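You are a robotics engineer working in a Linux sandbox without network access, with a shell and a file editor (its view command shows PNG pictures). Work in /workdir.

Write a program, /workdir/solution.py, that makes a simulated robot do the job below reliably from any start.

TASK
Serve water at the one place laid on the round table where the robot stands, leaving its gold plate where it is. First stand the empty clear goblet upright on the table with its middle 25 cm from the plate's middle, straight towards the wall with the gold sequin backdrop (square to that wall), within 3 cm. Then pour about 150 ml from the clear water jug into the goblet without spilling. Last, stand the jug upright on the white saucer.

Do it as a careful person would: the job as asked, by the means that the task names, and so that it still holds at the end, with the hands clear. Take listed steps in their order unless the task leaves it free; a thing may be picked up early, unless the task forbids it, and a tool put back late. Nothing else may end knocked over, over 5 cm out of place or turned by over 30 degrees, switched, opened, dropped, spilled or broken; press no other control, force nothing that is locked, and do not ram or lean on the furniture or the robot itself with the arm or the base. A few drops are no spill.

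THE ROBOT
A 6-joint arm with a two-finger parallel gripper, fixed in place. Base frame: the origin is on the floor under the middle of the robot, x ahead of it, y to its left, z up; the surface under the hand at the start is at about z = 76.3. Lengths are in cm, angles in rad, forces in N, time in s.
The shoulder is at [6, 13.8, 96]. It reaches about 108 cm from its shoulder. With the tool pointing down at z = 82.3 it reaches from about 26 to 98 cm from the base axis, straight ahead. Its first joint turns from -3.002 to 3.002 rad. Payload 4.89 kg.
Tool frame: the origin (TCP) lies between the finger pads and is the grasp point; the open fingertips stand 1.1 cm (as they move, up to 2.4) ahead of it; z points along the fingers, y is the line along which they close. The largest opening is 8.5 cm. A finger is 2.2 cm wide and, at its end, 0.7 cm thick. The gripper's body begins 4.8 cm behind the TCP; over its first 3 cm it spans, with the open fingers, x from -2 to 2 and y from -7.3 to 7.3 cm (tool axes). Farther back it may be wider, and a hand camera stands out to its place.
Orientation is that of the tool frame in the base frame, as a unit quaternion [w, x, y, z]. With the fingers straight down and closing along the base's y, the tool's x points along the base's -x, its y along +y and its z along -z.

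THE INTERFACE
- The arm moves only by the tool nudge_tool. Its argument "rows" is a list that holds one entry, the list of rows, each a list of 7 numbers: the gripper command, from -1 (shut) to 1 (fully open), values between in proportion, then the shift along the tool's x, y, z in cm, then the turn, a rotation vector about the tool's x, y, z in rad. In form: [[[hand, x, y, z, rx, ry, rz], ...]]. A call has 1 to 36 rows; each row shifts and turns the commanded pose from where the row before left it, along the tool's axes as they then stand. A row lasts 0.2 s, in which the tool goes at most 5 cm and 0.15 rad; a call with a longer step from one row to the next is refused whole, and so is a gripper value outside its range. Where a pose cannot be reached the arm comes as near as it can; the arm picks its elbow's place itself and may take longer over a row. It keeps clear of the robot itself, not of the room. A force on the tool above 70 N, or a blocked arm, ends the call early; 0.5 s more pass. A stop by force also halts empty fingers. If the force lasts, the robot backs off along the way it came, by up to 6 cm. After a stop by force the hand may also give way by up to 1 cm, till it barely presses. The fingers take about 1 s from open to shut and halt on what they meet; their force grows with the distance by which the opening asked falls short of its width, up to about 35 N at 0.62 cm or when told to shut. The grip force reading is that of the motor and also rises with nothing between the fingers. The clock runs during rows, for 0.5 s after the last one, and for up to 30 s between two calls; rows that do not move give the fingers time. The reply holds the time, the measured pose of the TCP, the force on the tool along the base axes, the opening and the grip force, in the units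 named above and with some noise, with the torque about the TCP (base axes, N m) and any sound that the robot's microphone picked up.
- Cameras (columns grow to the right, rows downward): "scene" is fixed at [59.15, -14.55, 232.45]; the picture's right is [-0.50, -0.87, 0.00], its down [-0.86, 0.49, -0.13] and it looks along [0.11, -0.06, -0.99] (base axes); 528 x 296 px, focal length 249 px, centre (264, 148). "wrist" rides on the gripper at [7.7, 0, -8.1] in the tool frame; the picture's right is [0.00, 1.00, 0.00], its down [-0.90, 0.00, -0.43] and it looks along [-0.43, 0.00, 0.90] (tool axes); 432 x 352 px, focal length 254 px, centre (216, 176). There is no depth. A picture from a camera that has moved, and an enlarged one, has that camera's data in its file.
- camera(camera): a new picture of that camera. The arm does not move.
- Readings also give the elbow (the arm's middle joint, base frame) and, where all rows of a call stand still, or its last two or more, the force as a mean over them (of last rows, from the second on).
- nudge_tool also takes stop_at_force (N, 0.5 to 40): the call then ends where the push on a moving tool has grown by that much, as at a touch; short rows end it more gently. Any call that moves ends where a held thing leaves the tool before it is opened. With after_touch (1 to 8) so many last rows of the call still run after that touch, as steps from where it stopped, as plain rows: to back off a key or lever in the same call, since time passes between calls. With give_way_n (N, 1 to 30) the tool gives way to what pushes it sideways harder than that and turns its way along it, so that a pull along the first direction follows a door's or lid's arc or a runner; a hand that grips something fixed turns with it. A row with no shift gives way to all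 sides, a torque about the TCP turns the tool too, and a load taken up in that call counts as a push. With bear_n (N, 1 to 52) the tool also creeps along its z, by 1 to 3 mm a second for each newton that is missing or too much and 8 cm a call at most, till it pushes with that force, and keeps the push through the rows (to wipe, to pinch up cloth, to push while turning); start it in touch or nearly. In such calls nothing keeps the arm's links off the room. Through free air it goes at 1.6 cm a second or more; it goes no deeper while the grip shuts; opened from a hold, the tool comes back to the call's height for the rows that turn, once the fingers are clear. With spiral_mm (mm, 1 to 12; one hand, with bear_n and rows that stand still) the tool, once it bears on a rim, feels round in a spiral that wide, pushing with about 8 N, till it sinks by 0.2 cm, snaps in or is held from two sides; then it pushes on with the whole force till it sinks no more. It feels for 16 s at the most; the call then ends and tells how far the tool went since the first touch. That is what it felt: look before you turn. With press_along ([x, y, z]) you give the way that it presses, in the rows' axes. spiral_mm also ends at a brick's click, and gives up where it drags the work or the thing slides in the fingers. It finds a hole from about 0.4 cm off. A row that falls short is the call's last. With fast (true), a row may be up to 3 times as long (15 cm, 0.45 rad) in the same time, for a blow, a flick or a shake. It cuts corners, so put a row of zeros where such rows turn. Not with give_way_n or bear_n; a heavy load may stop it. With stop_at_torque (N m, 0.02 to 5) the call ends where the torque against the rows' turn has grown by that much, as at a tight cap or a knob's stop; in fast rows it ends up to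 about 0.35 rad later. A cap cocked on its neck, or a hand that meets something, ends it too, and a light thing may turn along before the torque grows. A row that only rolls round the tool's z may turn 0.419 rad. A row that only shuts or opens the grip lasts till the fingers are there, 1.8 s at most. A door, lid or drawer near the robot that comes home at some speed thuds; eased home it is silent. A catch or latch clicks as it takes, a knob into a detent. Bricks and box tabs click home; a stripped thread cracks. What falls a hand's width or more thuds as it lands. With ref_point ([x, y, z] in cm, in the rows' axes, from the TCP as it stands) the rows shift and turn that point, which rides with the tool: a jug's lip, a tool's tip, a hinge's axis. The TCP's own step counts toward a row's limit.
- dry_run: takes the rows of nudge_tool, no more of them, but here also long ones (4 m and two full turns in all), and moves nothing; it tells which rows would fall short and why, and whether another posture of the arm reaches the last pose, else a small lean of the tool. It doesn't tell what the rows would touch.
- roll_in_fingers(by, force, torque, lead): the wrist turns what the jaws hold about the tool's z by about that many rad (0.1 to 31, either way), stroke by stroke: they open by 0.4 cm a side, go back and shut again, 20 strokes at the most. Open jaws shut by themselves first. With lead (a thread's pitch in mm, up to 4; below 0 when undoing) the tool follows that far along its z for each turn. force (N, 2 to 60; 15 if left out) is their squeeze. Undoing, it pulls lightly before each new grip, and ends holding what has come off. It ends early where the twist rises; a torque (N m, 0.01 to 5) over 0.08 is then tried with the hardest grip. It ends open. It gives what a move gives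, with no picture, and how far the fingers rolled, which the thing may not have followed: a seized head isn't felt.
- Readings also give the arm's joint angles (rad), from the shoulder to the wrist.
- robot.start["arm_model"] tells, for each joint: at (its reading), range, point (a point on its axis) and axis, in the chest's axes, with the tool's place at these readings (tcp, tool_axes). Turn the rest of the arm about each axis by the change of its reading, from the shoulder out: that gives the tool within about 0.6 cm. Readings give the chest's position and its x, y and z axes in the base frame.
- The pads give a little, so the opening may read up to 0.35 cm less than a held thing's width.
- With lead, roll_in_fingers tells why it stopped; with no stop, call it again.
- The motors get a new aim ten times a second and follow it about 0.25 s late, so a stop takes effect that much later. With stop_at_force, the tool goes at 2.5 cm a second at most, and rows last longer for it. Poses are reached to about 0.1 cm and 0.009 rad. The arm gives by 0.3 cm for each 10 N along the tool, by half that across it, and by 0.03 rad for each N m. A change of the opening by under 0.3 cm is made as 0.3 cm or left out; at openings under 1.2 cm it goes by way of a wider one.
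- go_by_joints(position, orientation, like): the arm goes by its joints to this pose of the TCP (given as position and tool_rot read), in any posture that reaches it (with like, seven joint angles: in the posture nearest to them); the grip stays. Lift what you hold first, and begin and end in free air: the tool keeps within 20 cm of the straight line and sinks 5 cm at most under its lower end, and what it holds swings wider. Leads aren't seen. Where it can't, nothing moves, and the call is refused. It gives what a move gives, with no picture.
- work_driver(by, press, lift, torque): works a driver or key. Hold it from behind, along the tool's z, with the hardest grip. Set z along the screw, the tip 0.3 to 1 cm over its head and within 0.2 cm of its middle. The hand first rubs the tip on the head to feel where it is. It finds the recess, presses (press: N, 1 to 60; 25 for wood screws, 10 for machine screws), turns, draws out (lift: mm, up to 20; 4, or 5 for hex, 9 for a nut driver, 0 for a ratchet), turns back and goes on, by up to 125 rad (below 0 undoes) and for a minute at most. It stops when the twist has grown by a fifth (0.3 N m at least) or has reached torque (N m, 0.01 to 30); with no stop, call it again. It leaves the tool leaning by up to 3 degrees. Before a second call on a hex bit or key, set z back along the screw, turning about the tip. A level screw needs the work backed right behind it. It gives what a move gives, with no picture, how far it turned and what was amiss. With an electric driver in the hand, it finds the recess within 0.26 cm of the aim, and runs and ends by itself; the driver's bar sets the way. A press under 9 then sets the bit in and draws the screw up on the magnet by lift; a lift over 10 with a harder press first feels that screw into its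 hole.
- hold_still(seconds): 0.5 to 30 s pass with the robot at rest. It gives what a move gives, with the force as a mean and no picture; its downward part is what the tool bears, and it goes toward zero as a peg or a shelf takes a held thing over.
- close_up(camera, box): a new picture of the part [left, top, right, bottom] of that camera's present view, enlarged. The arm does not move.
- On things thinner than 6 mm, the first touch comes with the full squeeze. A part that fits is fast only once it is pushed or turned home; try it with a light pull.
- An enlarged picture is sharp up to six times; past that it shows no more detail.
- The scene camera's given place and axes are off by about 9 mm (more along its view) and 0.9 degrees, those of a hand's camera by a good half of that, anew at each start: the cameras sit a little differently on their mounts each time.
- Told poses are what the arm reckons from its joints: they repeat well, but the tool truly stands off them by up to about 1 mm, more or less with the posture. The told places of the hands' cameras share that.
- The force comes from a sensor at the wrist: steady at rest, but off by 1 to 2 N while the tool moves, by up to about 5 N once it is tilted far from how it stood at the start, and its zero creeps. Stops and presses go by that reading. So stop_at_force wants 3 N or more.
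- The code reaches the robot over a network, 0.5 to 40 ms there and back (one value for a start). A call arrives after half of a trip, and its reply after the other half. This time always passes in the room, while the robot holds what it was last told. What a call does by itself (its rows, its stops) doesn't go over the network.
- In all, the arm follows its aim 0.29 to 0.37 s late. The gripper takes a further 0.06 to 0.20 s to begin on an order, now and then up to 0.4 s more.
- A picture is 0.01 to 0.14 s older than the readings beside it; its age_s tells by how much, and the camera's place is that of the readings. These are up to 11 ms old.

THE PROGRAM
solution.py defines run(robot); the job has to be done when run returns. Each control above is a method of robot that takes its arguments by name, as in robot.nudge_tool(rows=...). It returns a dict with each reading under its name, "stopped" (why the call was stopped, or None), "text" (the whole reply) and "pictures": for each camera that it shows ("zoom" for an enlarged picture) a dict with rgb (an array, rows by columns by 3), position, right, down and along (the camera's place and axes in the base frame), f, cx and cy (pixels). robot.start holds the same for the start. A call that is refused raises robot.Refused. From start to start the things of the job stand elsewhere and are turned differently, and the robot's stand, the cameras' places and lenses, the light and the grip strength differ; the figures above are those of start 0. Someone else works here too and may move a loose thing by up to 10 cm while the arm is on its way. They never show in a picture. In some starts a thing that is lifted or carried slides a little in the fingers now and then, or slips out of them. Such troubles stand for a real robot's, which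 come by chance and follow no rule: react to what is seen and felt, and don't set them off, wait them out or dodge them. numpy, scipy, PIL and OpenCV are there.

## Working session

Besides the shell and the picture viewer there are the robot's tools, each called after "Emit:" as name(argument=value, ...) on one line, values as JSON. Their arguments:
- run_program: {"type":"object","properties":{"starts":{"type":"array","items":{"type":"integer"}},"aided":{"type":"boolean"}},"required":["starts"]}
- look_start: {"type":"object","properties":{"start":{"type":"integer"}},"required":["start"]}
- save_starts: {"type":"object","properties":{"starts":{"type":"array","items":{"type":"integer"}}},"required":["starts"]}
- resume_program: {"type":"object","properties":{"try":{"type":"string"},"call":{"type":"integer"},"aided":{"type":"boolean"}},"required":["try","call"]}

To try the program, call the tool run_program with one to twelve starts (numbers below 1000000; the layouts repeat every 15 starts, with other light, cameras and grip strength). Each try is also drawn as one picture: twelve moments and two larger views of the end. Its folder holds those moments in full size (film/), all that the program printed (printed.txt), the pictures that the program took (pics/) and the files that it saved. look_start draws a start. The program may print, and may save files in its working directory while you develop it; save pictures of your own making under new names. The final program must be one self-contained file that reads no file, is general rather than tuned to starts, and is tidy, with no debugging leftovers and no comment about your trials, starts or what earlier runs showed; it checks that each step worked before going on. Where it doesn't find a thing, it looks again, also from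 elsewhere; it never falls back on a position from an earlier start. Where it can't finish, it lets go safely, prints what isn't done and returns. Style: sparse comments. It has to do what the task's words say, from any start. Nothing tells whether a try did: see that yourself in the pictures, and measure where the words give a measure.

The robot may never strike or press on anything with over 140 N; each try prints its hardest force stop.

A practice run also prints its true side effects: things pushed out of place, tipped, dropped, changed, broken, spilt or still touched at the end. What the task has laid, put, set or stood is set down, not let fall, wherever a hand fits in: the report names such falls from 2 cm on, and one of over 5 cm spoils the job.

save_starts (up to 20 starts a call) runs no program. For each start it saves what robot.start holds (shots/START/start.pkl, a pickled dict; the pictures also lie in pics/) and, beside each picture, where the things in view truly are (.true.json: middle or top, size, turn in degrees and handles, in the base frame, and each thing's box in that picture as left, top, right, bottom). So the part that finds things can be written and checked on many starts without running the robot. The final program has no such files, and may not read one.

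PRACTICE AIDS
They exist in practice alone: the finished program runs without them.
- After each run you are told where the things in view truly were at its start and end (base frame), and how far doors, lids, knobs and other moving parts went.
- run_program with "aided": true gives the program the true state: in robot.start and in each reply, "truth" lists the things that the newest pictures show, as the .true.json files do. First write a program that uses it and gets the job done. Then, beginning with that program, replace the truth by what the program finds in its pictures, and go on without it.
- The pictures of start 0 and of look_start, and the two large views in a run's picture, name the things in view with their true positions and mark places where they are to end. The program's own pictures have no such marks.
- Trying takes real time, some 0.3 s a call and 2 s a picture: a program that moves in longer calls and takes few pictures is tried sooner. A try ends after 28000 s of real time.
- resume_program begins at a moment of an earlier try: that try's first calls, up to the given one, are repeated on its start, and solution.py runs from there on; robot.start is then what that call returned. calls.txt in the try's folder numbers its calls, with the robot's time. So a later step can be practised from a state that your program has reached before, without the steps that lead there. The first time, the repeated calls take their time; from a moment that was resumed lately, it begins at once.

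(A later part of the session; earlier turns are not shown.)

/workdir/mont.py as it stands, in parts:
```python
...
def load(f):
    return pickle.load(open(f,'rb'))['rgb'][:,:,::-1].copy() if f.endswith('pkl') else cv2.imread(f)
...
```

View /workdir/pics/m.png

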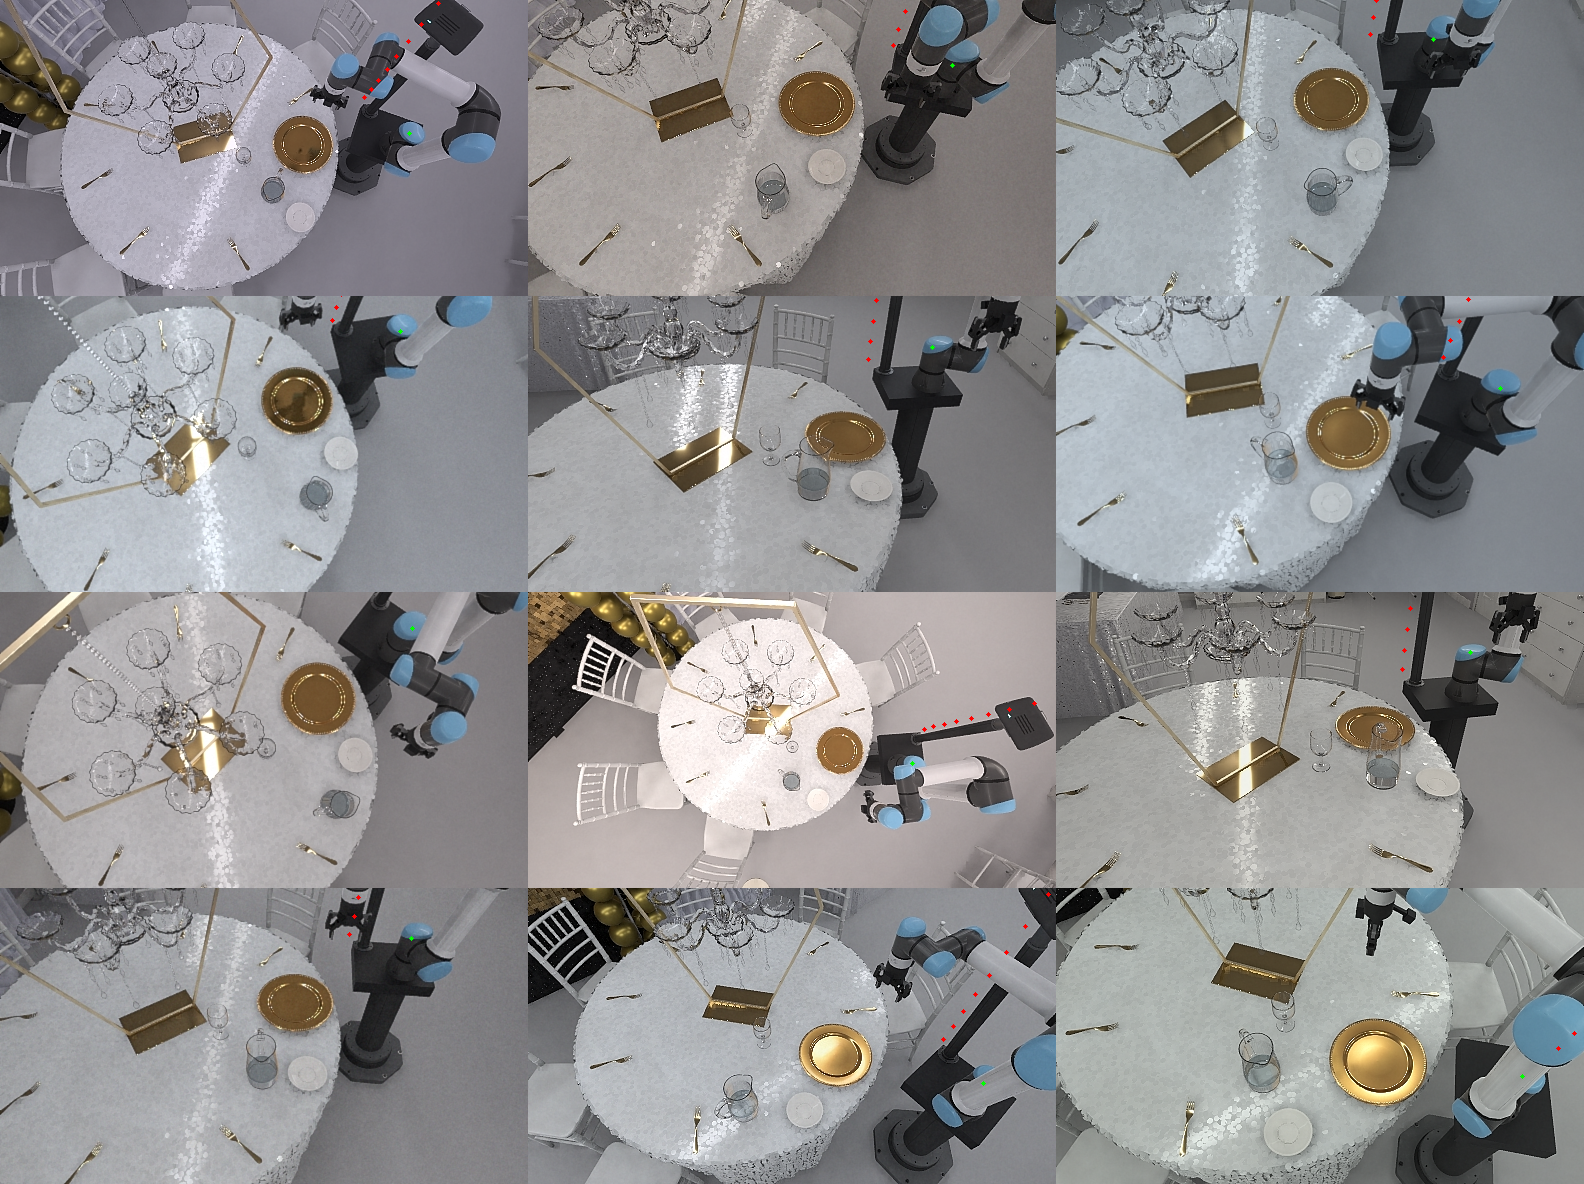

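```bash
cd /workdir; cat > src/a_core.py <<'E'
"""Serve water: stand the goblet beyond the plate, pour 150 ml into it, stand the jug on the saucer.

Lengths are in cm, angles in rad, volumes in ml. A pose is a pair (position, rotation matrix).
"""
import cv2
import numpy as np
from scipy.ndimage import gaussian_filter1d, map_coordinates
from scipy.optimize import least_squares
from scipy.spatial.transform import Rotation

TABLE = 76.3
GOBLET_FROM_PLATE = 25.0
SERVING = 150.0
UP = np.array([0.0, 0.0, 1.0])


class Trouble(Exception):
    """A step did not work."""


# ---------------------------------------------------------------- geometry

def rx(a):
    c, s = np.cos(a), np.sin(a)
    return np.array([[1, 0, 0], [0, c, -s], [0, s, c]])


def ry(a):
    c, s = np.cos(a), np.sin(a)
    return np.array([[c, 0, s], [0, 1, 0], [-s, 0, c]])


def rz(a):
    c, s = np.cos(a), np.sin(a)
    return np.array([[c, -s, 0], [s, c, 0], [0, 0, 1]])


def rotation(vector):
    return Rotation.from_rotvec(vector).as_matrix()


def rotvec(matrix):
    return Rotation.from_matrix(matrix).as_rotvec()


def wrap(angle):
    return (angle + np.pi) % (2 * np.pi) - np.pi


def norm(v):
    return np.linalg.norm(v, axis=-1)


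def heading(angle):
    return np.array([np.cos(angle), np.sin(angle)])


def bearing(v):
    return np.arctan2(v[1], v[0])


def over(place, height=0.0):
    return np.array([place[0], place[1], TABLE + height])


def pointing(azimuth, pitch):
    """Tool orientation with z along the azimuth, pitched down, and the camera on top."""
    return rz(azimuth) @ ry(pitch) @ np.array([[0, 0, 1], [0, -1, 0], [1, 0, 0.0]])


def compose(a, b):
    return a[0] + a[1] @ b[0], a[1] @ b[1]


def inverse(a):
    return -a[1].T @ a[0], a[1].T


def apply(pose, points):
    return pose[0] + points @ pose[1].T


def standing(place, height=0.0):
    """Pose of an upright thing at place (x, y[, yaw])."""
    return over(place, height), rz(place[2] if len(place) > 2 else 0.0)


def ring(radius, height, count=72):
    a = np.linspace(0, 2 * np.pi, count, endpoint=False)
    return np.column_stack([radius * np.cos(a), radius * np.sin(a), np.full(count, height)])


def segment_gap(points, a, b):
    t = np.clip((points - a) @ (b - a) / ((b - a) @ (b - a)), 0, 1)
    return norm(points - a - t[:, None] * (b - a))


def cylinder_gap(points, place, radius, low, high):
    out = norm(points[:, :2] - place[:2]) - radius
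    off = np.abs(points[:, 2] - TABLE - (low + high) / 2) - (high - low) / 2
    return np.hypot(np.maximum(out, 0), np.maximum(off, 0)) + np.minimum(np.maximum(out, off), 0)


# ---------------------------------------------------------------- the arm's model

SHOULDER = np.array([6.0, 0.0, 96.0])
UPPER_ARM, FOREARM, WRIST_SIDE, WRIST_LINK, HAND = 42.5, 39.2, 13.4, 10.0, 24.2
TOOL_AT_ZERO = np.array([[-1, 0, 0], [0, 0, 1], [0, 1, 0.0]])
JOINT_LOW = np.array([-2.85, -1.55, 0.25, -1.05, -2.85, -2.95])
JOINT_HIGH = np.array([2.85, 1.85, 2.76, 4.66, 2.85, 2.95])
MAST = np.array([-14.0, -16.0])
HAND_BALLS = np.array([
    [0, 4.6, 0, 1.5], [0, -4.6, 0, 1.5], [0, 4.8, -2.8, 1.8], [0, -4.8, -2.8, 1.8],
    [0, 4.8, -6.3, 2.8], [0, -4.8, -6.3, 2.8], [0, 0, -6.5, 2.6], [7.7, 0, -9.3, 3.3],
    [4.5, 0, -11, 2.5], [0, 0, -10.5, 4.2], [0, 0, -14.5, 4.4], [0, 0, -19, 4.6],
    [0, 0, -24.2, 5.0], [0, 0, -27, 4.8]])


def joint_places(q):
    """Shoulder, both sides of the elbow, the forearm's end, both wrist joints, and the tool's axes."""
    turn = rz(q[0])
    wrist = turn @ ry(q[1] + q[2] - q[3])
    side = turn[:, 1]
    elbow = SHOULDER + UPPER_ARM * turn @ ry(q[1])[:, 2]
    end = elbow + FOREARM * turn @ ry(q[1] + q[2])[:, 2]
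    bend = end + WRIST_SIDE * side
    places = (SHOULDER + 13.8 * side, elbow + 13.8 * side, elbow, end, bend, bend + WRIST_LINK * wrist[:, 0])
    return places, wrist @ rx(-q[4]) @ ry(q[5]) @ TOOL_AT_ZERO


def tool_pose(q):
    places, axes = joint_places(q)
    return places[-1] + HAND * axes[:, 2], axes


def joints_for(pose, flip):
    """Joint angles for a tool pose, with the wrist bent to the side flip (1 or -1), or None."""
    centre = pose[0] - HAND * pose[1][:, 2] - SHOULDER
    reach = norm(centre[:2])
    if reach < WRIST_SIDE + 4:
        return None
    base = bearing(centre) - np.arcsin(WRIST_SIDE / reach)
    m = rz(-base) @ pose[1] @ TOOL_AT_ZERO.T
    if abs(m[1, 1]) > 0.97:
        return None
    pitch = np.arctan2(-flip * m[0, 1], -flip * m[2, 1])
    end = rz(-base) @ centre - WRIST_LINK * ry(pitch)[:, 0]
    c = (end[0] ** 2 + end[2] ** 2 - UPPER_ARM ** 2 - FOREARM ** 2) / (2 * UPPER_ARM * FOREARM)
    if abs(c) > 1:
        return None
    elbow = np.arccos(c)
    lift = np.arctan2(end[0], end[2]) - np.arctan2(FOREARM * np.sin(elbow), UPPER_ARM + FOREARM * c)
    q = np.array([base, lift, elbow, wrap(lift + elbow - pitch - 1.8) + 1.8,
                  flip * np.arccos(m[1, 1]), np.arctan2(-flip * m[1, 0], flip * m[1, 2])])
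    return q if np.all((q > JOINT_LOW) & (q < JOINT_HIGH)) else None


def moved_balls(pose, balls):
    return np.column_stack([apply(pose, balls[:, :3]), balls[:, 3]])


def ball_row(a, b, radius, shares):
    shares = np.asarray(shares)[:, None]
    return np.column_stack([a + shares * (b - a), np.full(len(shares), radius)])


def arm_balls(q, load=None):
    """Balls that cover the arm and its load, and their least gap to the robot itself."""
    (shoulder, upper, elbow, end, bend, wrist), axes = joint_places(q)
    hand = HAND_BALLS if load is None else np.vstack([load, HAND_BALLS])
    hand = moved_balls((wrist + HAND * axes[:, 2], axes), hand)
    outer = np.vstack([hand, ball_row(end, bend, 4.8, [-0.25, 0.1, 0.5]), ball_row(bend, wrist, 4.8, [-0.3, 0.2])])
    balls = np.vstack([outer, ball_row(elbow, end, 5.2, np.linspace(0.15, 0.9, 6)),
                       ball_row(shoulder, upper, 6.5, np.linspace(0.3, 0.85, 4)),
                       ball_row(elbow, upper, 7.2, [0, 0.55, 1.1])])
    gaps = [segment_gap(hand[:-2, :3], elbow, end) - hand[:-2, 3] - 4.2,
            segment_gap(outer[:, :3], shoulder, upper) - outer[:, 3] - 6.5,
            cylinder_gap(outer[:, :3], SHOULDER, 9, -80, 28) - outer[:, 3],
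            cylinder_gap(outer[:, :3], np.zeros(2), 25, -80, 5) - outer[:, 3],
            cylinder_gap(balls[:, :3], MAST, 3, -80, 80) - balls[:, 3],
            cylinder_gap(balls[:, :3], MAST, 12, 74, 100) - balls[:, 3]]
    return balls, min(gap.min() for gap in gaps)


E
cat > src/b_things.py <<'E'
# ---------------------------------------------------------------- the things' shapes
# Each in its own frame, with the origin under its middle. The jug's x points to its handle.

PLATE_RADIUS, PLATE_HEIGHT = 16.55, 1.6
SAUCER_RADIUS, SAUCER_HEIGHT, SAUCER_WELL = 7.45, 1.9, 0.6
GOBLET_HEIGHT, STEM_GRIP = 14.8, 3.5
JUG_HEIGHT = 21.0
JUG_LIP = np.array([-6.35, 0.0, 20.9])
HANDLE_GRIP, HANDLE_SLOPE = np.array([9.9, 0.0, 11.0]), 0.14
HANDLE_LINE = np.array([[4.7, 0, 17.8], [6.8, 0, 18.7], [9.0, 0, 17.7], [10.1, 0, 15.7], [10.3, 0, 13.6],
                        [9.9, 0, 11.0], [9.0, 0, 8.4], [7.8, 0, 6.3], [6.2, 0, 5.3]])
JUG_BALLS = np.vstack(
    [np.column_stack([ring(r - 2, z, 10), np.full(10, 2.2)])
     for r, z in ((5.9, 1.8), (6.0, 5), (5.8, 8.5), (5.4, 12), (4.9, 16), (5.0, 19.4))]
    + [np.column_stack([HANDLE_LINE, np.full(len(HANDLE_LINE), 1.4)]), [[-5.6, 0, 20.4, 0.9]]])
FRAME_CORNERS = np.array([[-16, 0, 113], [-37.3, 0, 58], [-14.7, 0, 1], [14.7, 0, 1], [37.3, 0, 58], [16, 0, 113]])
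BULK = {"plate": [(16.7, 0, 1.8)], "saucer": [(7.5, 0, 2.0)], "goblet": [(4.0, 0, GOBLET_HEIGHT)],
        "jug": [(6.0, 0, JUG_HEIGHT + 1)], "stand": [(20.5, 23, 45), (27, 44, 70)]}


E
cat > src/c_plan.py <<'E'
# ---------------------------------------------------------------- planning

def room_gap(balls, things):
    points = balls[:, :3]
    gaps = [points[:, 2] - TABLE]
    for name, place in things.items():
        gaps += [cylinder_gap(points, place, *size) for size in BULK[name]]
        if name == "stand":
            corners = apply(standing(place), FRAME_CORNERS)
            gaps += [segment_gap(points, a, b) - 2.0 for a, b in zip(corners, corners[1:])]
        if name == "jug":
            gaps.append(segment_gap(points, *apply(standing(place), np.array([[7, 0, 7], [8.4, 0, 16.6]]))) - 3)
    return (np.min(gaps, axis=0) - balls[:, 3]).min()


def clearance(q, things, load=None):
    if q is None:
        return -np.inf
    balls, own_gap = arm_balls(q, load)
    return room_gap(balls, things) if own_gap > 0 else own_gap


def without(things, *names):
    return {name: place for name, place in things.items() if name not in names}


def between(a, b, step):
    count = int(np.ceil(norm((b - a) / step))) or 1
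    return a + np.arange(1, count + 1)[:, None] / count * (b - a)


def find_way(start, goal, free, low, high, step, tries=400):
    """Corners of a short free way through a box of states (RRT-connect), or None."""
    def open_way(a, b):
        return all(free(state) for state in rng.permutation(between(a, b, step)))

    def grow(tree, aim, most):
        way = min(tree, key=lambda w: norm((w[-1] - aim) / step))
        last = None
        for state in between(way[-1], aim, step)[:most]:
            if not free(state):
                break
            last = state
        if last is None:
            return None
        tree.append(way + [last])
        return tree[-1]

    rng = np.random.default_rng(0)
    if open_way(start, goal):
        return [start, goal]
    trees = [[start]], [[goal]]
    for turn in range(tries):
        one = grow(trees[turn % 2], rng.uniform(low, high), 12)
        other = one and grow(trees[1 - turn % 2], one[-1], None)
        if other and np.allclose(one[-1], other[-1]):
            way = (one + other[-2::-1])[::-1 if turn % 2 else 1]
            break
    else:
        return None
    for _ in range(3):
        way = [way[0]] + [state for a, b in zip(way, way[1:]) for state in between(a, b, 4 * step)]
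        kept = [0]
        while kept[-1] < len(way) - 1:
            i = kept[-1]
            kept.append(next((j for j in range(len(way) - 1, i + 1, -1) if open_way(way[i], way[j])), i + 1))
        way = [way[i] for i in reversed(kept)]
    return way[::-1]


def handle_grip(side, pitch):
    """The tool's pose in the jug's frame: from one side, with one finger through the handle."""
    axes = ry(HANDLE_SLOPE) @ pointing(side * np.pi / 2, pitch)
    return HANDLE_GRIP - 0.4 * axes[:, 2], axes


def backed_off(pose, distance):
    return pose[0] - distance * pose[1][:, 2], pose[1]


def jug_pose(state):
    """A jug's state is its lip's place (x, y, z), its handle's bearing and its tilt."""
    axes = rz(state[3]) @ ry(-state[4])
    return state[:3] - axes @ JUG_LIP, axes


def jug_state(pose):
    axes = pose[1]
    return np.array([*apply(pose, JUG_LIP), bearing(axes[:, 1]) - np.pi / 2, np.arctan2(axes[2, 0], axes[2, 2])])


def pouring_state(goblet, yaw, tilt):
    height = GOBLET_HEIGHT + np.interp(tilt, [0.6, 1.05], [5.5, 2.8])
    return np.array([*over(goblet + 0.8 * heading(yaw), height), yaw, tilt])


E
cat > lay.py <<'E'
import json,numpy as np
PL={0:(40.8,-9.4),1:(42.4,-9),2:(22.5,-45.8),3:(28.4,-47.6),4:(27.5,-50.8),5:(22.5,-45.8),6:(22.5,-45.8),7:(28,-46),8:(43.5,-8.7),9:(36,-47.5),10:(34.5,-43),11:(17.5,-50.8),12:(44.8,-12.9),13:(43.5,-8.7),14:(36,-43)}
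def layout(s):
    seen={}
    for c in('scene','wrist'):
        for t in json.load(open(f'/workdir/shots/{s}/pics/000_{c}.true.json'))['things']: seen[t['name']+('T' if 'top' in t else '')]=t
    T=seen['front round tableT'];wall=np.radians(T['yaw']+90);r=wall+np.pi/2
    M=np.array([[np.cos(r),-np.sin(r)],[np.sin(r),np.cos(r)]])
    j=seen['water jug'];y=np.radians(j['yaw'])
    th=dict(plate=np.array(PL[s%15]),saucer=np.array(seen['saucerT']['top'][:2]),goblet=np.array(seen['goblet']['centre'][:2]),
      jug=np.array([j['centre'][0]-2.2*np.cos(y),j['centre'][1]-2.2*np.sin(y),y]),stand=np.array([*(T['top'][:2]+M@[-1.3,1.8]),r+np.radians(128)]))
    return th,wall
E
cat > t.py <<'E'
for f in ('a_core','b_things','c_plan'): exec(open(f'src/{f}.py').read())
from lay import layout
for s in range(15):
    th,wall=layout(s);th['goblet']=th['plate']+25*heading(wall)
    rad=bearing(th['goblet']-SHOULDER[:2]);oth=without(th,'jug')
    print('start',s)
    for side in(1,-1):
      for pitch in(1.0,.75):
        for flip in(1,-1):
            g=handle_grip(side,pitch);load=moved_balls(inverse(g),JUG_BALLS)
            P=compose(standing(th['jug']),g)
            c=min(clearance(joints_for(backed_off(P,d),flip),oth) for d in(0,4,8))
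            if c<0: continue
            f=lambda c:'.' if c==-np.inf else 'x' if c<0 else str(min(9,int(c)))
            po=''.join(f(min(clearance(joints_for(compose(jug_pose(pouring_state(th['goblet'],rad+np.radians(y)+np.pi,t)),g),flip),without(oth,'goblet'),load) for t in(.6,.9,1.2,1.5))) for y in range(0,360,10))
            sa=''.join(f(clearance(joints_for(compose(standing([*th['saucer'],rad+np.radians(y)+np.pi],6),g),flip),without(oth,'saucer'),load)) for y in range(0,360,10))
            print(f'  {side:2d} {pitch:.2f} {flip:2d} c {c:4.1f} dir {np.degrees(th["jug"][2]+np.pi-rad)%360:4.0f}',po,sa)
E
time python3 t.py
```

```text
start 0
   1 0.75  1 c  1.5 dir  162 x112..333320xxxxxx...xxxxxxxxxxxxxxx 5555555555..555555555555555555555555
start 1
  -1 1.00  1 c  9.2 dir  244 xxxxxxxxxxx...xxxxxxxxxx123..211110x 555555555555555555555555555555..5555
  -1 0.75  1 c  9.1 dir  244 110xxxxxxxxxx...xxxxxxxx1333..111111 555555555555455555555555555555..5555
start 2
   1 1.00  1 c  7.4 dir   75 ..xxx..xxxxxxxxxxxxxx............... 55555555555..55555555555555555555555
   1 1.00 -1 c  7.4 dir   75 .......xxxxxx....................... 5....55555555555...................5
   1 0.75  1 c  7.4 dir   75 xx01...11100xxxxxxx................. 55555555555..55555555555555555555555
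   1 0.75 -1 c  7.4 dir   75 x.....111100xx...................... xxx..5555555555555..2..............x
start 3
   1 1.00  1 c  9.2 dir   82 ...01..110xxxxxxxxxx................ 5555555555...55555555555......555555
   1 1.00 -1 c  9.2 dir   82 .......00xxx........................ x5...5555555555.....................
   1 0.75  1 c  9.1 dir   82 .x12...333210xxxxxx................. 55555555555..55555555555.........555
   1 0.75 -1 c  9.1 dir   82 ......3333210....................... .xx..555555555555...................
start 4
  -1 1.00  1 c  9.2 dir  257 ...................xxxxxxxxx..xxx... 555555555555555555555555555555..5555
  -1 0.75  1 c  9.1 dir  257 ....................xxxxxx11...00xx. 55555555555555555555555555555..55555
start 5
   1 1.00  1 c  9.2 dir    1 ..xxx..xxxxxxxxxxxxxx............... 5555555555..555555555555555555555555
  -1 1.00  1 c  9.2 dir    1 ..............xxxxxxxxxxxxxx.xxxxxx. 555555555555555555555555555555..5555
  -1 1.00 -1 c  7.3 dir    1 ........................xxxx......x. 555.........455.......x....555555555
  -1 0.75  1 c  9.1 dir    1 .................xxxxxxxxx11...00xxx 555555555555555555555555555555..5555
  -1 0.75 -1 c  8.8 dir    1 x......................xxx111......x 555...55....3.........x..55555555555
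start 6
  -1 1.00  1 c  9.2 dir  264 ..............xxxxxxxxxxxxxx.xxxxxx. 555555555555555555555555555555..5555
  -1 0.75  1 c  9.1 dir  264 .................xxxxxxxxx11...00xxx 555555555555555555555555555555..5555
start 7
  -1 1.00  1 c  9.2 dir  229 ................xxxxxxxx2333..210xx. 5555555555..............555555..5555
  -1 0.75  1 c  9.1 dir  229 ..................xxxxxx2333...1111x 555555554...............55555...5555
start 8
   1 0.75  1 c  1.7 dir  161 x112..333321xxxxxxx..xxxxxx....xxxxx 55555555555..55555555555555...555555
start 9
   1 0.75  1 c  1.6 dir  158 ..22...31xxxxxxxxx.................. 5555555555...555555555...........555
start 10
   1 0.75  1 c  1.6 dir  157 .x22...20xxxxxxxxxx................. 5555555555...55555555555.......55555
start 11
   1 1.00  1 c  9.2 dir  353 ...xx..xxxxxxxxxxxx................. 555555555..5555555555555555555555555
  -1 1.00  1 c  9.2 dir  353 ..................xxxxxxxxxx..xxxx.. 55555555555555555555555555555..55555
  -1 1.00 -1 c  9.2 dir  353 .........................xxx........ 55.....5...2..............5555555555
  -1 0.75  1 c  9.1 dir  353 ...................xxxxxxx01...00xx. 55555555555554555555555555555..55555
  -1 0.75 -1 c  9.1 dir  353 ........................xx011.....x. 55...55..................55555555555
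start 12
   1 1.00  1 c  4.9 dir  175 xxxxx..xxxxxxxxxxxxxx..xxxxxx....xxx 5555555555..555555555555555555555555
   1 0.75  1 c  6.5 dir  175 xx01..11110xxxxxxxx..xxxx........xxx 55555555555..55555555555555555555555
start 13
   1 0.75  1 c  1.6 dir  161 x112..333321xxxxxxx..xxxxxx....xxxxx 55555555555..55555555555555555555555
start 14
   1 0.75  1 c  1.6 dir  156 .x22...31xxxxxxxxxx................. 5555555555...5555555555.........5555
real	0m2.422s
user	0m2.485s
sys	0m0.071s
```

```bash
cd /workdir; sed -i 's/for pitch in(1.0,.75)/for pitch in(.6,.35,.1)/; s/            if c<0: continue//; s/for s in range(15)/for s in (0,1,2,4,7,9,10)/' t.py; python3 t.py
```

```text
start 0
   1 0.60  1 c  2.4 dir  162 111...333320xxxxx...xxxxxxx..xxxxxxx 555x555555...55555555555555555555555
   1 0.60 -1 c -inf dir  162 ......333320xxxx.............xxxxxxx 55..55555555555555...00145555xx....5
   1 0.35  1 c -4.6 dir  162 11...3333320xxx....xx.........xxxxxx 555xx55555...55555555555555555555555
   1 0.35 -1 c -6.8 dir  162 ....23333320xxx..............xxxxxxx .xx..xxx55555555553..03355xxxx......
   1 0.10  1 c -inf dir  162 x..22..33320x....xx...........xxxxxx 555xx..x............5555555555555555
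   1 0.10 -1 c -inf dir  162 x..223333320x................xxxxxxx .......x55555555....xxx11xx.........
  -1 0.60  1 c -inf dir  162 110xxxxx.xxxxx...xxxxxxx23333..11111 555555555555555555555555555555..5555
  -1 0.60 -1 c -inf dir  162 110xxxxx............xxxx23333......1 55....3.....45xxxxxxxx...xx555555555
  -1 0.35  1 c -inf dir  162 1111xxx............xxxxx233332..1111 5555555555555555555xxxx555555...555.
  -1 0.35 -1 c -inf dir  162 11110xxx............xxxx233332.....1 55..........5xxxxxxxxxx.xxxx55555555
  -1 0.10  1 c -inf dir  162 1110xxx..............xxx2333321..111 .5555455554555555xxxxx..............
  -1 0.10 -1 c -inf dir  162 1110xxxx.............xxx2333321....1 ...............xxxxxxx....x55555555.
start 1
   1 0.60  1 c -inf dir  244 111...3333321xxxx...xxxxxx.....xxxxx 55xx555555..555555555555455555555555
   1 0.60 -1 c -inf dir  244 ......3333321xxx..............xxxxxx xx..55555555555553...xxx0xx........x
   1 0.35  1 c -inf dir  244 11...33333321xx....xx..........xxxxx 55xxx55555...55555555555555555555555
   1 0.35 -1 c -inf dir  244 ....233333321xx...............xxxxxx .xx..xxx5555555555..01122xx.........
   1 0.10  1 c -inf dir  244 x..2233333321....xx............xxxxx 555x...x1...........4442135555555555
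   1 0.10 -1 c -inf dir  244 x..2233333321.................xxxxxx .......x55555555....xxx11xx.........
  -1 0.60  1 c  9.1 dir  244 111xxx.....xxx...xxxxxxx13333..11111 55555555554334555555555555555...5555
  -1 0.60 -1 c -inf dir  244 11110xx.............xxxx13333......1 55....3.....03x.....xx...xx555555555
  -1 0.35  1 c  6.9 dir  244 1110xx.............xxxxx133332..1111 5555555545445555555xxx555555....5555
  -1 0.35 -1 c -inf dir  244 1110xxx.............xxxx133332.....1 55..0.......xx.....xxxx.xxx555555555
  -1 0.10  1 c -inf dir  244 11120x...............xxx1333321..111 .555434433123555xxxxxx..............
  -1 0.10 -1 c -inf dir  244 11120xx..............xxx1333321...11 ...............xxxxxxx....x55555555.
start 2
   1 0.60  1 c  7.3 dir   75 x11...3221000xxxxx.................. 555x5555555...5555555555555.....5555
   1 0.60 -1 c  7.3 dir   75 x.....3221000x...................... xxx..5555555555555..1...............
   1 0.35  1 c  2.7 dir   75 11...33221000xxx...................x 55xxx555555....5555555555.........55
   1 0.35 -1 c  7.2 dir   75 x...233221000x....................xx .xxx.xxx55555555555.22..............
   1 0.10  1 c -4.3 dir   75 ...2233221000x....................xx 55xx...211.......0...5555..........5
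   1 0.10 -1 c  6.4 dir   75 ...2233221000x...................xxx .......xx555555555...21.............
  -1 0.60  1 c -7.8 dir   75 x.................xxxxxxxx122...100x 55555555555555....555555555555..5555
  -1 0.60 -1 c -inf dir   75 xx.....................xxx1222.....x 555..555..................x555555555
  -1 0.35  1 c -inf dir   75 10.................xxxxxxx1222...111 555555555555........xxx555555...5555
  -1 0.35 -1 c -inf dir   75 100...................xxxx12222....1 55..52...................xxx55555555
  -1 0.10  1 c -inf dir   75 111..................xxxxx122221..11 ...55555554..........x...........111
  -1 0.10 -1 c -inf dir   75 1112..................xxxx122221..11 ..........................x555555555
start 4
   1 0.60  1 c -inf dir  257 .x1...321100xxxxx................... 55x5555555...5555555555555.....55555
   1 0.60 -1 c -inf dir  257 .....3321100x....................... xx..5555555555555..2...............x
   1 0.35  1 c -inf dir  257 x1...3321100xxxx.................... 55xx555555....55555555555........555
   1 0.35 -1 c -inf dir  257 x...23321100x....................... xxx.xxx55555555555.1x...............
   1 0.10  1 c -inf dir  257 ...223321100xx.....................x 5xxx..211...........5555..........55
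   1 0.10 -1 c -inf dir  257 ...223321100xx.....................x ......xx555555555...xxx.............
  -1 0.60  1 c  9.1 dir  257 ....................xxxxxx122...100. 5555555555555....555555555555..55555
  -1 0.60 -1 c -inf dir  257 ........................xx1222....0x 55..554..................x5555555555
  -1 0.35  1 c  3.8 dir  257 1....................xxxxx1232...111 55555555555........xxx555555...55555
  -1 0.35 -1 c -inf dir  257 1.......................xx12322...11 5..55...................xxx555555555
  -1 0.10  1 c -inf dir  257 11....................xxxx123221..11 ..55555555..........x...........111.
  -1 0.10 -1 c -inf dir  257 11.....................xxx123221..11 .........................x555555555.
start 7
   1 0.60  1 c -inf dir  229 x11...33331xxxxxxx.................. 55x55555555...5555555...............
   1 0.60 -1 c -inf dir  229 x.....33331xxx...................... .....x5555555555....................
   1 0.35  1 c -inf dir  229 11...333331xxxxx...................x .xxx5555555....553555...............
   1 0.35 -1 c -inf dir  229 x...2333331xxx.....................x .....xxx555555555...................
   1 0.10  1 c -inf dir  229 ...22333331xxx....................xx ..xx..2111..........................
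   1 0.10 -1 c -inf dir  229 ...22333331xxx....................xx ......xx5555555555..................
  -1 0.60  1 c  9.1 dir  229 1.................xxxxxx23333...1111 55555554...............555555...5555
  -1 0.60 -1 c -inf dir  229 1......................x233332.....1 55.55.......................55555555
  -1 0.35  1 c  7.7 dir  229 11.................xxxxx233332...111 5555555................55555....5555
  -1 0.35 -1 c -inf dir  229 11.....................x2333322...11 55.11......................555555555
  -1 0.10  1 c -inf dir  229 111..................xxx23333221..11 ...555...........................110
  -1 0.10 -1 c -inf dir  229 111...................xx23333221..11 ..........................5555555555
start 9
   1 0.60  1 c  2.1 dir  158 .x2...331xxxxxxxx................... 5xx5555555...555555555............55
   1 0.60 -1 c -inf dir  158 .....3331xxxx....................... ..x.x555555555555...................
   1 0.35  1 c -3.5 dir  158 x1...3331xxxxxxx.................... 5xxx555555....55555555.............x
   1 0.35 -1 c -inf dir  158 x...33331xxxx....................... ..x.xxx5555555555...................
   1 0.10  1 c -inf dir  158 ...233331xxxxx.....................x xxx...111...........5...............
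   1 0.10 -1 c -inf dir  158 ...233331xxxxx.....................x ......x5555555555...................
  -1 0.60  1 c -inf dir  158 ....................xxx033332...110x 555555554............5555555...55555
  -1 0.60 -1 c -inf dir  158 ........................333322....11 5..544....................5555555555
  -1 0.35  1 c -inf dir  158 1....................xx0333322...111 55555555.............555555....55555
  -1 0.35 -1 c -inf dir  158 1......................03333221...11 5..0x....................x5555555555
  -1 0.10  1 c -inf dir  158 11....................x033332211..11 ..55555.........................1100
  -1 0.10 -1 c -inf dir  158 11.....................x33332211..11 ........................xx5555555555
start 10
   1 0.60  1 c  2.4 dir  157 x12...320xxxxxxxxx.................. 55x5555555...55555555555.........555
   1 0.60 -1 c -inf dir  157 x.....320xxxxx...................... xxx.5555555555555...................
   1 0.35  1 c -3.0 dir  157 11...3320xxxxxxx...................x 5xxx555555....555555555...........55
   1 0.35 -1 c -inf dir  157 x...33320xxxxx.....................x xxx..xx55555555555.x................
   1 0.10  1 c -inf dir  157 ...233320xxxxx....................xx xxx...211...........54.............x
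   1 0.10 -1 c -inf dir  157 ...233320xxxxx....................xx ......xx555555555...x...............
  -1 0.60  1 c -inf dir  157 x.................xxxxx133332...10xx 55555555544.........555555555..55555
  -1 0.60 -1 c -inf dir  157 x......................0333322.....x 55..543..................x5555555555
  -1 0.35  1 c -inf dir  157 xx.................xxxx1333322...110 5555555555..........xx555555...55555
  -1 0.35 -1 c -inf dir  157 1x.....................13333221...11 5..1x...................xxx555555555
  -1 0.10  1 c -inf dir  157 110..................xx133332211..11 ..5555543.......................1100
  -1 0.10 -1 c -inf dir  157 110...................xx33332211..11 .........................x5555555555
```

```bash
cd /workdir; cat > src/d_arm.py <<'E'
# ---------------------------------------------------------------- moving

FULL_OPENING = 8.5
JOINT_STEP = np.array([0.03, 0.03, 0.04, 0.06, 0.07, 0.14])


class Arm:
    """Moves the tool along given poses and keeps the newest readings."""

    def __init__(self, robot):
        self.robot = robot
        self.opening = FULL_OPENING
        self.read(robot.start)
        self.aim = self.pose

    def read(self, reply):
        w, x, y, z = reply["tool_rot"]
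        self.reply = reply
        self.pose = np.array(reply["position"], float), Rotation.from_quat([x, y, z, w]).as_matrix()
        self.joints = np.delete(reply["joint angles"], 2)
        self.width = reply["gripper_width"]

    def send(self, poses, **options):
        """One row for each pose. Returns whether a touch that was asked for ended the move."""
        hand = 2 * self.opening / FULL_OPENING - 1
        for first in range(0, len(poses), 36):
            rows = []
            for pose in poses[first:first + 36]:
                shift, turn = compose(inverse(self.aim), pose)
                rows.append([float(v) for v in (hand, *shift, *rotvec(turn))])
                self.aim = pose
            self.read(self.robot.nudge_tool(rows=[rows], **options))
            stopped = self.reply["stopped"]
            short = [str(text) for key, text in self.reply.items() if key.startswith("out of reach")]
            if stopped or short:
                self.aim = self.pose
                if stopped and "as was asked" in stopped:
                    return True
                raise Trouble(stopped or short[0])
        return False

    def trace(self, poses, speed, **options):
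        """Follows closely spaced poses at speed (cm a row), easing in and out."""
        places = np.array([pose[0] for pose in poses])
        axes = np.array([pose[1] for pose in poses])
        turns = rotvec(axes[:-1].transpose(0, 2, 1) @ axes[1:])
        costs = np.maximum(norm(np.diff(places, axis=0)), 32 * norm(turns)) / speed + 1e-9
        count = int(np.ceil(costs.sum())) + 2
        pace = np.minimum(np.minimum(np.arange(count), np.arange(count)[::-1]) + 1, 3)
        marks = np.interp(np.cumsum(pace) / pace.sum() * costs.sum(), np.cumsum([0, *costs]), range(len(poses)))
        rows = []
        for mark in marks:
            i = min(int(mark), len(turns) - 1)
            share = mark - i
            rows.append((places[i] + share * (places[i + 1] - places[i]), axes[i] @ rotation(share * turns[i])))
        return self.send(rows, **options)

    def line(self, pose, speed=2.0, **options):
        return self.trace([self.aim, pose], speed, **options)

    def shift(self, by, speed=1.0, **options):
        return self.line((self.aim[0] + by, self.aim[1]), speed, **options)

    def grip(self, opening):
        self.opening = opening
        self.send([self.aim] * 3)

    def rest(self, seconds=0.5):
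        """Waits, and returns the mean force."""
        self.read(self.robot.hold_still(seconds=seconds))
        return np.array(self.reply["mean force"])

    def travel(self, goal, things):
        """Takes the empty hand to the joint angles goal, clear of all things."""
        for _ in range(3):
            start = self.joints
            ends = [(q, clearance(q, things) - 0.3) for q in (start, goal)]

            def free(q):
                margin = min(4.0, *(gap + 0.25 * norm((q - end) / JOINT_STEP) for end, gap in ends))
                return clearance(q, things) > margin

            low = np.maximum(np.minimum(start, goal) - 0.7, JOINT_LOW)
            high = np.minimum(np.maximum(start, goal) + 0.7, JOINT_HIGH)
            way = find_way(start, goal, free, low, high, JOINT_STEP, tries=1500)
            if way is None:
                raise Trouble("there is no free way for the arm")
            states = [q for a, b in zip(way, way[1:]) for q in between(a, b, JOINT_STEP / 2)]
            self.trace([self.aim] + [tool_pose(q) for q in states], 3.5)
            self.rest()
            if np.abs(self.joints - goal).max() < 0.1:
                return
        raise Trouble("the arm did not reach its posture")


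E
cat > src/dev.py <<'E'
import pickle
np.set_printoptions(precision=2,suppress=True,linewidth=200)
NPIC=[0]
def dump(P,name,**kw):
    pickle.dump(dict(P,**kw),open(f'v{NPIC[0]:03d}_{name}.pkl','wb'));NPIC[0]+=1
def truth(d,name,key='centre'):
    for t in d.get('truth') or []:
        if t['name']==name and key in t: return t
def dproj(P,X):
    D=np.asarray(X,float)-P['position'];z=D@P['along']
    return np.stack([P['cx']+P['f']*(D@P['right'])/z,P['cy']+P['f']*(D@P['down'])/z],-1)
SC={}
def dzoom(a,name,X,half,cam='scene'):
    if cam=='wrist' or cam not in SC: SC[cam]=a.robot.camera(camera=cam)['pictures'][cam]
    P=SC[cam]
    u,v=dproj(P,X);h=half*P['f']/((X-P['position'])@P['along']);H,W=P['rgb'].shape[:2]
    h=min(h,H/2);w=h*W/H;u=np.clip(u,w,W-w);v=np.clip(v,h,H-h)
    d=a.robot.close_up(camera=cam,box=[float(x) for x in(u-w,v-h,u+w,v+h)])
    dump(d['pictures']['zoom'],name,tool=a.pose,truth=d.get('truth'));return d
def dpic(a,name,cam='wrist'):
    d=a.robot.camera(camera=cam);dump(d['pictures'][cam],name,tool=a.pose,truth=d.get('truth'));return d
SKIP=('time','position','tool_rot','wrist_force','ft_torque','gripper_width','gripper_force','stopped','text','pictures','joint angles','elbow','chest position','chest axes','truth','arm_model','mean force',"joints allow a turn about the tool's z of")
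def show(a,tag=''):
    d=a.reply
    print(tag,'t',d['time'],'p',a.pose[0],'err',a.pose[0]-a.aim[0],np.degrees(rotvec(a.pose[1]@a.aim[1].T)),'F',d.get('mean force',d['wrist_force']),'T',d['ft_torque'],'w',a.width,d['gripper_force'],d['stopped'] or '',{k:v for k,v in d.items() if k not in SKIP} or '')
def tshow(d,name):
    t=truth(d,name);print('   TRUE',name,t and {k:t[k] for k in t if k not in('name','size')});return t
def true_things(a):
    d=a.robot.camera(camera='scene')
    T=truth(d,'front round table','top');wall=np.radians(T['yaw']+90);r=wall+np.pi/2
    j=truth(d,'water jug');y=np.radians(j['yaw'])
    th=dict(saucer=np.array(truth(d,'saucer','top')['top'][:2]),goblet=np.array(truth(d,'goblet')['centre'][:2]),
      jug=np.array([*(j['centre'][:2]-2.2*heading(y)),y]),stand=np.array([*(T['top'][:2]+rz(r)[:2,:2]@[-1.3,1.8]),r+np.radians(128)]))
    d=dzoom(a,'plate',over(T['top'][:2]+rz(r)[:2,:2]@[-13,56]),25)
    th['plate']=np.array(truth(d,'charger plate')['centre'][:2])
    return th,wall
E
cat > src/e6.py <<'E'
def run(robot):
    a=Arm(robot);th,wall=true_things(a);print(th)
    def stem(place,h=0):
        R=pointing(bearing(place-SHOULDER[:2]),.45);return over(place,STEM_GRIP+h)-.9*R[:,2],R
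    g=stem(th['goblet']);goal=th['plate']+25*heading(wall)
    a.travel(joints_for(backed_off(g,9),-1),th);show(a,'pre');dpic(a,'pre')
    a.opening=5;a.line(g,1.5);a.rest();show(a,'at');a.grip(0);a.rest();show(a,'shut');dpic(a,'shut')
    a.shift(1.5*UP,.5);a.rest();show(a,'lift');tshow(dzoom(a,'g',a.pose[0],15),'goblet')
    a.line(stem(goal,1.5),1.5);a.rest();show(a,'there');dpic(a,'there')
    a.line(stem(goal,0),.3);a.rest();show(a,'down');a.grip(5);a.line(backed_off(a.aim,9));show(a,'back');tshow(dzoom(a,'g',a.pose[0],15),'goblet')
    th['goblet']=goal
    side=1 if wrap(th['jug'][2]-bearing(th['jug'][:2]-SHOULDER[:2]))<0 else -1
    grip=handle_grip(side,.68);load=moved_balls(inverse(grip),JUG_BALLS);P=compose(standing(th['jug']),grip)
    a.opening=4;a.travel(joints_for(backed_off(P,9),1),th);show(a,'pre');dpic(a,'pre')
    a.line(P,1.2);a.rest();show(a,'at');a.grip(0);a.rest();show(a,'shut');dpic(a,'shut')
    lat=rz(th['jug'][2])[:,1]
    a.line((P[0]+.8*UP,rotation(.14*lat)@P[1]),.6);a.shift(4*UP);a.rest();show(a,'lift');dpic(a,'lift');tshow(dzoom(a,'j',a.pose[0],20),'water jug')
    oth=without(th,'jug');rad=bearing(goal-SHOULDER[:2])
    cl=lambda s,t=oth:clearance(joints_for(compose(jug_pose(s),grip),1),t,load)
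    s0=jug_state(compose(a.aim,inverse(grip)))
    yaw=max((s0[3]+wrap(rad+side*y+np.pi-s0[3]) for y in np.arange(1.0,1.9,.08)),key=lambda y:min(cl(pouring_state(goal,y,t),without(oth,'goblet')) for t in(.8,1.2,1.5)))
    s1=pouring_state(goal,yaw,.8);print(s0,s1,cl(s0),cl(s1))
    step=np.array([2,2,2,.08,.08])
    m=min(cl(s0),cl(s1))-.3
    way=find_way(s0,s1,lambda s:cl(s)>m,np.minimum(s0,s1)-[15,15,0,.5,0],np.maximum(s0,s1)+[15,15,20,.5,0],step,2000);print(np.array(way))
    tool=lambda s:compose(jug_pose(s),grip)
    for u,v in zip(way,way[1:]): a.trace([a.aim]+[tool(s) for s in between(u,v,step)],2)
    a.rest();show(a,'over');tshow(dzoom(a,'j',over(goal,17),18),'water jug');dpic(a,'w')
    print('CALLMARK')
    t0=.8
    for t in np.radians([55,60,62,64,66,67,68,69,70,71,72,73,74,75,76,77,78]):
        a.trace([a.aim]+[tool(pouring_state(goal,yaw,x)) for x in np.linspace(t0,t,6)[1:]],.6);t0=t;show(a,'  mv')
        a.rest(1);show(a,f'  tilt');a.rest(1);show(a,f'tilt {np.degrees(t):.0f}')
        if round(np.degrees(t))%2==0:
            d=dzoom(a,'j',over(goal,17),14);tshow(d,'water jug');print('   pred',apply(compose(a.pose,inverse(grip)),np.array([2.2,0,10.5])),np.degrees(wrap(yaw)))
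    dpic(a,'w')
    a.trace([a.aim]+[tool(pouring_state(goal,yaw,x)) for x in np.linspace(t0,.8,16)[1:]],1);a.rest();show(a,'back');tshow(dzoom(a,'j',over(goal,12),12),'goblet')
E
cat src/[a-d]_*.py src/dev.py src/e6.py > solution.py
```

```text
(no output)
```

Emit:
run_program(starts=[5], aided=true)

```text
start 5: the program crashed; ended at 0 s after 3 calls; force stops 0; side effects: none; picture: runs/009_start5/film.png
truly, at the start (base frame, cm): goblet middle [43.0, -72.0, 83.7], turned 180.0 degrees; front round table top [40.0, -100.0, 76.3], turned 180.0 degrees; water jug middle [68.7, -49.4, 86.8], turned 104.0 degrees; saucer top [50.5, -34.1, 76.9], turned -95.0 degrees
truly, at the end (base frame, cm): goblet middle [43.0, -72.0, 83.7], turned 180.0 degrees; front round table top [40.0, -100.0, 76.3], turned 180.0 degrees; water jug middle [68.7, -49.4, 86.8], turned 104.0 degrees; saucer top [50.5, -34.1, 76.9], turned -95.0 degrees
Traceback (most recent call last):
  File "solution.py", line 433, in run
    a=Arm(robot);th,wall=true_things(a);print(th)
                         ~~~~~~~~~~~^^^
  File "solution.py", line 430, in true_things
    th['plate']=np.array(truth(d,'charger plate')['centre'][:2])
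                         ~~~~~~~~~~~~~~~~~~~~~~~~^^^^^^^^^^
TypeError: 'NoneType' object is not subscriptable
```

```bash
cd /workdir; python3 - <<'E'
s=open('src/dev.py').read()
s=s.replace("""    th['plate']=np.array(truth(d,'charger plate')['centre'][:2])
""","""    P=d['pictures']['zoom'];m=(cv2.cvtColor(P['rgb'],cv2.COLOR_RGB2HSV)[...,1]>90).astype(np.uint8)
    m=cv2.morphologyEx(m,cv2.MORPH_OPEN,np.ones((9,9)))
    (u,v),_,_=cv2.fitEllipse(cv2.convexHull(max(cv2.findContours(m,0,1)[0],key=cv2.contourArea)))
    r=P['along']+(u-P['cx'])/P['f']*P['right']+(v-P['cy'])/P['f']*P['down']
    th['plate']=(P['position']+r*(78-P['position'][2])/r[2])[:2]
""")
open('src/dev.py','w').write(s)
E
cat src/[a-d]_*.py src/dev.py src/e6.py > solution.py
```

```text
(no output)
```

Emit:
run_program(starts=[5], aided=true)

```text
start 5: the program crashed; ended at 54 s after 36 calls; force stops 0; side effects: jug is still touched; picture: runs/010_start5/film.png
truly, at the start (base frame, cm): goblet middle [43.0, -72.0, 83.7], turned 180.0 degrees; front round table top [40.0, -100.0, 76.3], turned 180.0 degrees; water jug middle [68.7, -49.4, 86.8], turned 104.0 degrees; saucer top [50.5, -34.1, 76.9], turned -95.0 degrees
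truly, at the end (base frame, cm): goblet middle [21.3, -67.8, 83.7], turned 166.0 degrees; front round table top [40.0, -100.0, 76.3], turned 180.0 degrees; water jug middle [68.1, -49.2, 90.1], turned 100.0 degrees; saucer middle [50.5, -34.1, 77.3], turned -95.0 degrees; fork middle [88.0, -56.9, 77.1], turned -124.0 degrees
, -98.2 ,   8.52]), 'plate': array([ 21.31, -42.86])}
pre t 11.0 p [ 39.04 -64.09  84.11] err [ 0.11 -0.02  0.  ] [ 0.23  0.12 -0.01] F [-2.33, -0.01, -2.26] T [-0.17, -0.29, 0.26] w 8.53 0.1  
at t 14.6 p [ 42.64 -71.34  80.22] err [ 0.01 -0.06  0.03] [ 0.11  0.12 -0.11] F [-2.39, 0.0, -1.79] T [-0.12, -0.3, 0.23] w 5.05 0.2  
shut t 17.7 p [ 42.65 -71.34  80.22] err [ 0.02 -0.06  0.03] [ 0.23  0.12 -0.01] F [-2.13, 0.02, -1.66] T [-0.17, -0.31, 0.26] w 0.99 30.7  
lift t 20.6 p [ 42.7  -71.33  81.69] err [ 0.07 -0.05 -0.  ] [ 0.2   0.07 -0.06] F [-2.58, 0.62, -3.89] T [-0.21, -0.3, 0.21] w 0.99 30.8  
   TRUE goblet {'centre': [43.0, -72.0, 85.1], 'yaw': -180.0, 'tilt': 0, 'foot_top_z': [77.7, 92.5]}
there t 25.8 p [ 21.22 -67.1   81.67] err [ 0.09 -0.03 -0.02] [-0.07 -0.18 -0.15] F [-2.15, 0.06, -3.68] T [-0.15, -0.21, 0.23] w 0.99 31.0  
down t 29.1 p [ 21.25 -67.02  80.26] err [0.12 0.05 0.07] [ 0.03 -0.05 -0.13] F [-2.11, -1.03, 0.05] T [-0.1, -0.15, 0.25] w 0.99 30.5  
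back t 33.2 p [ 19.45 -59.17  84.09] err [ 0.1  -0.01 -0.02] [ 0.08  0.11 -0.03] F [-2.5, -0.8, -1.9] T [-0.1, -0.27, 0.3] w 4.99 0.0  
   TRUE goblet {'centre': [21.3, -67.8, 83.7], 'yaw': 166.0, 'tilt': 0, 'foot_top_z': [76.3, 91.1]}
pre t 40.7 p [ 59.61 -42.91  93.2 ] err [ 0.06 -0.01  0.05] [-0.18 -0.15 -0.03] F [-0.33, 1.91, 0.2] T [-0.12, -0.03, -0.15] w 4.0 0.0  
at t 44.5 p [ 66.62 -42.03  87.56] err [ 0.09 -0.06  0.01] [-0.18 -0.15 -0.03] F [-0.73, 2.38, -0.25] T [-0.17, -0.15, -0.23] w 4.0 0.0  
shut t 47.4 p [ 66.59 -42.08  87.64] err [ 0.06 -0.11  0.09] [-1.62 -0.59 -0.1 ] F [-0.55, -0.26, 1.26] T [-0.91, -0.37, -0.24] w 1.89 30.8  
lift t 53.5 p [ 66.68 -41.92  92.26] err [ 0.15  0.05 -0.09] [-0.03  0.1   0.03] F [-1.38, 1.86, -12.98] T [1.01, 0.12, -0.17] w 1.77 30.6  
   TRUE water jug {'centre': [68.1, -49.2, 90.1], 'yaw': 100.0, 'tilt': 9, 'foot_top_z': [78.2, 102.0], 'handles': [[66.9, -41.8, 94.1]]}
[ 70.4  -56.23 104.18  -4.47  -0.14] [ 22.07 -67.61  95.4   -5.97   0.8 ] 5.334605904863213 2.1229230078853893
None
Traceback (most recent call last):
  File "solution.py", line 462, in run
    for u,v in zip(way,way[1:]): a.trace([a.aim]+[tool(s) for s in between(u,v,step)],2)
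                       ~~~^^^^
TypeError: 'NoneType' object is not subscriptable
```

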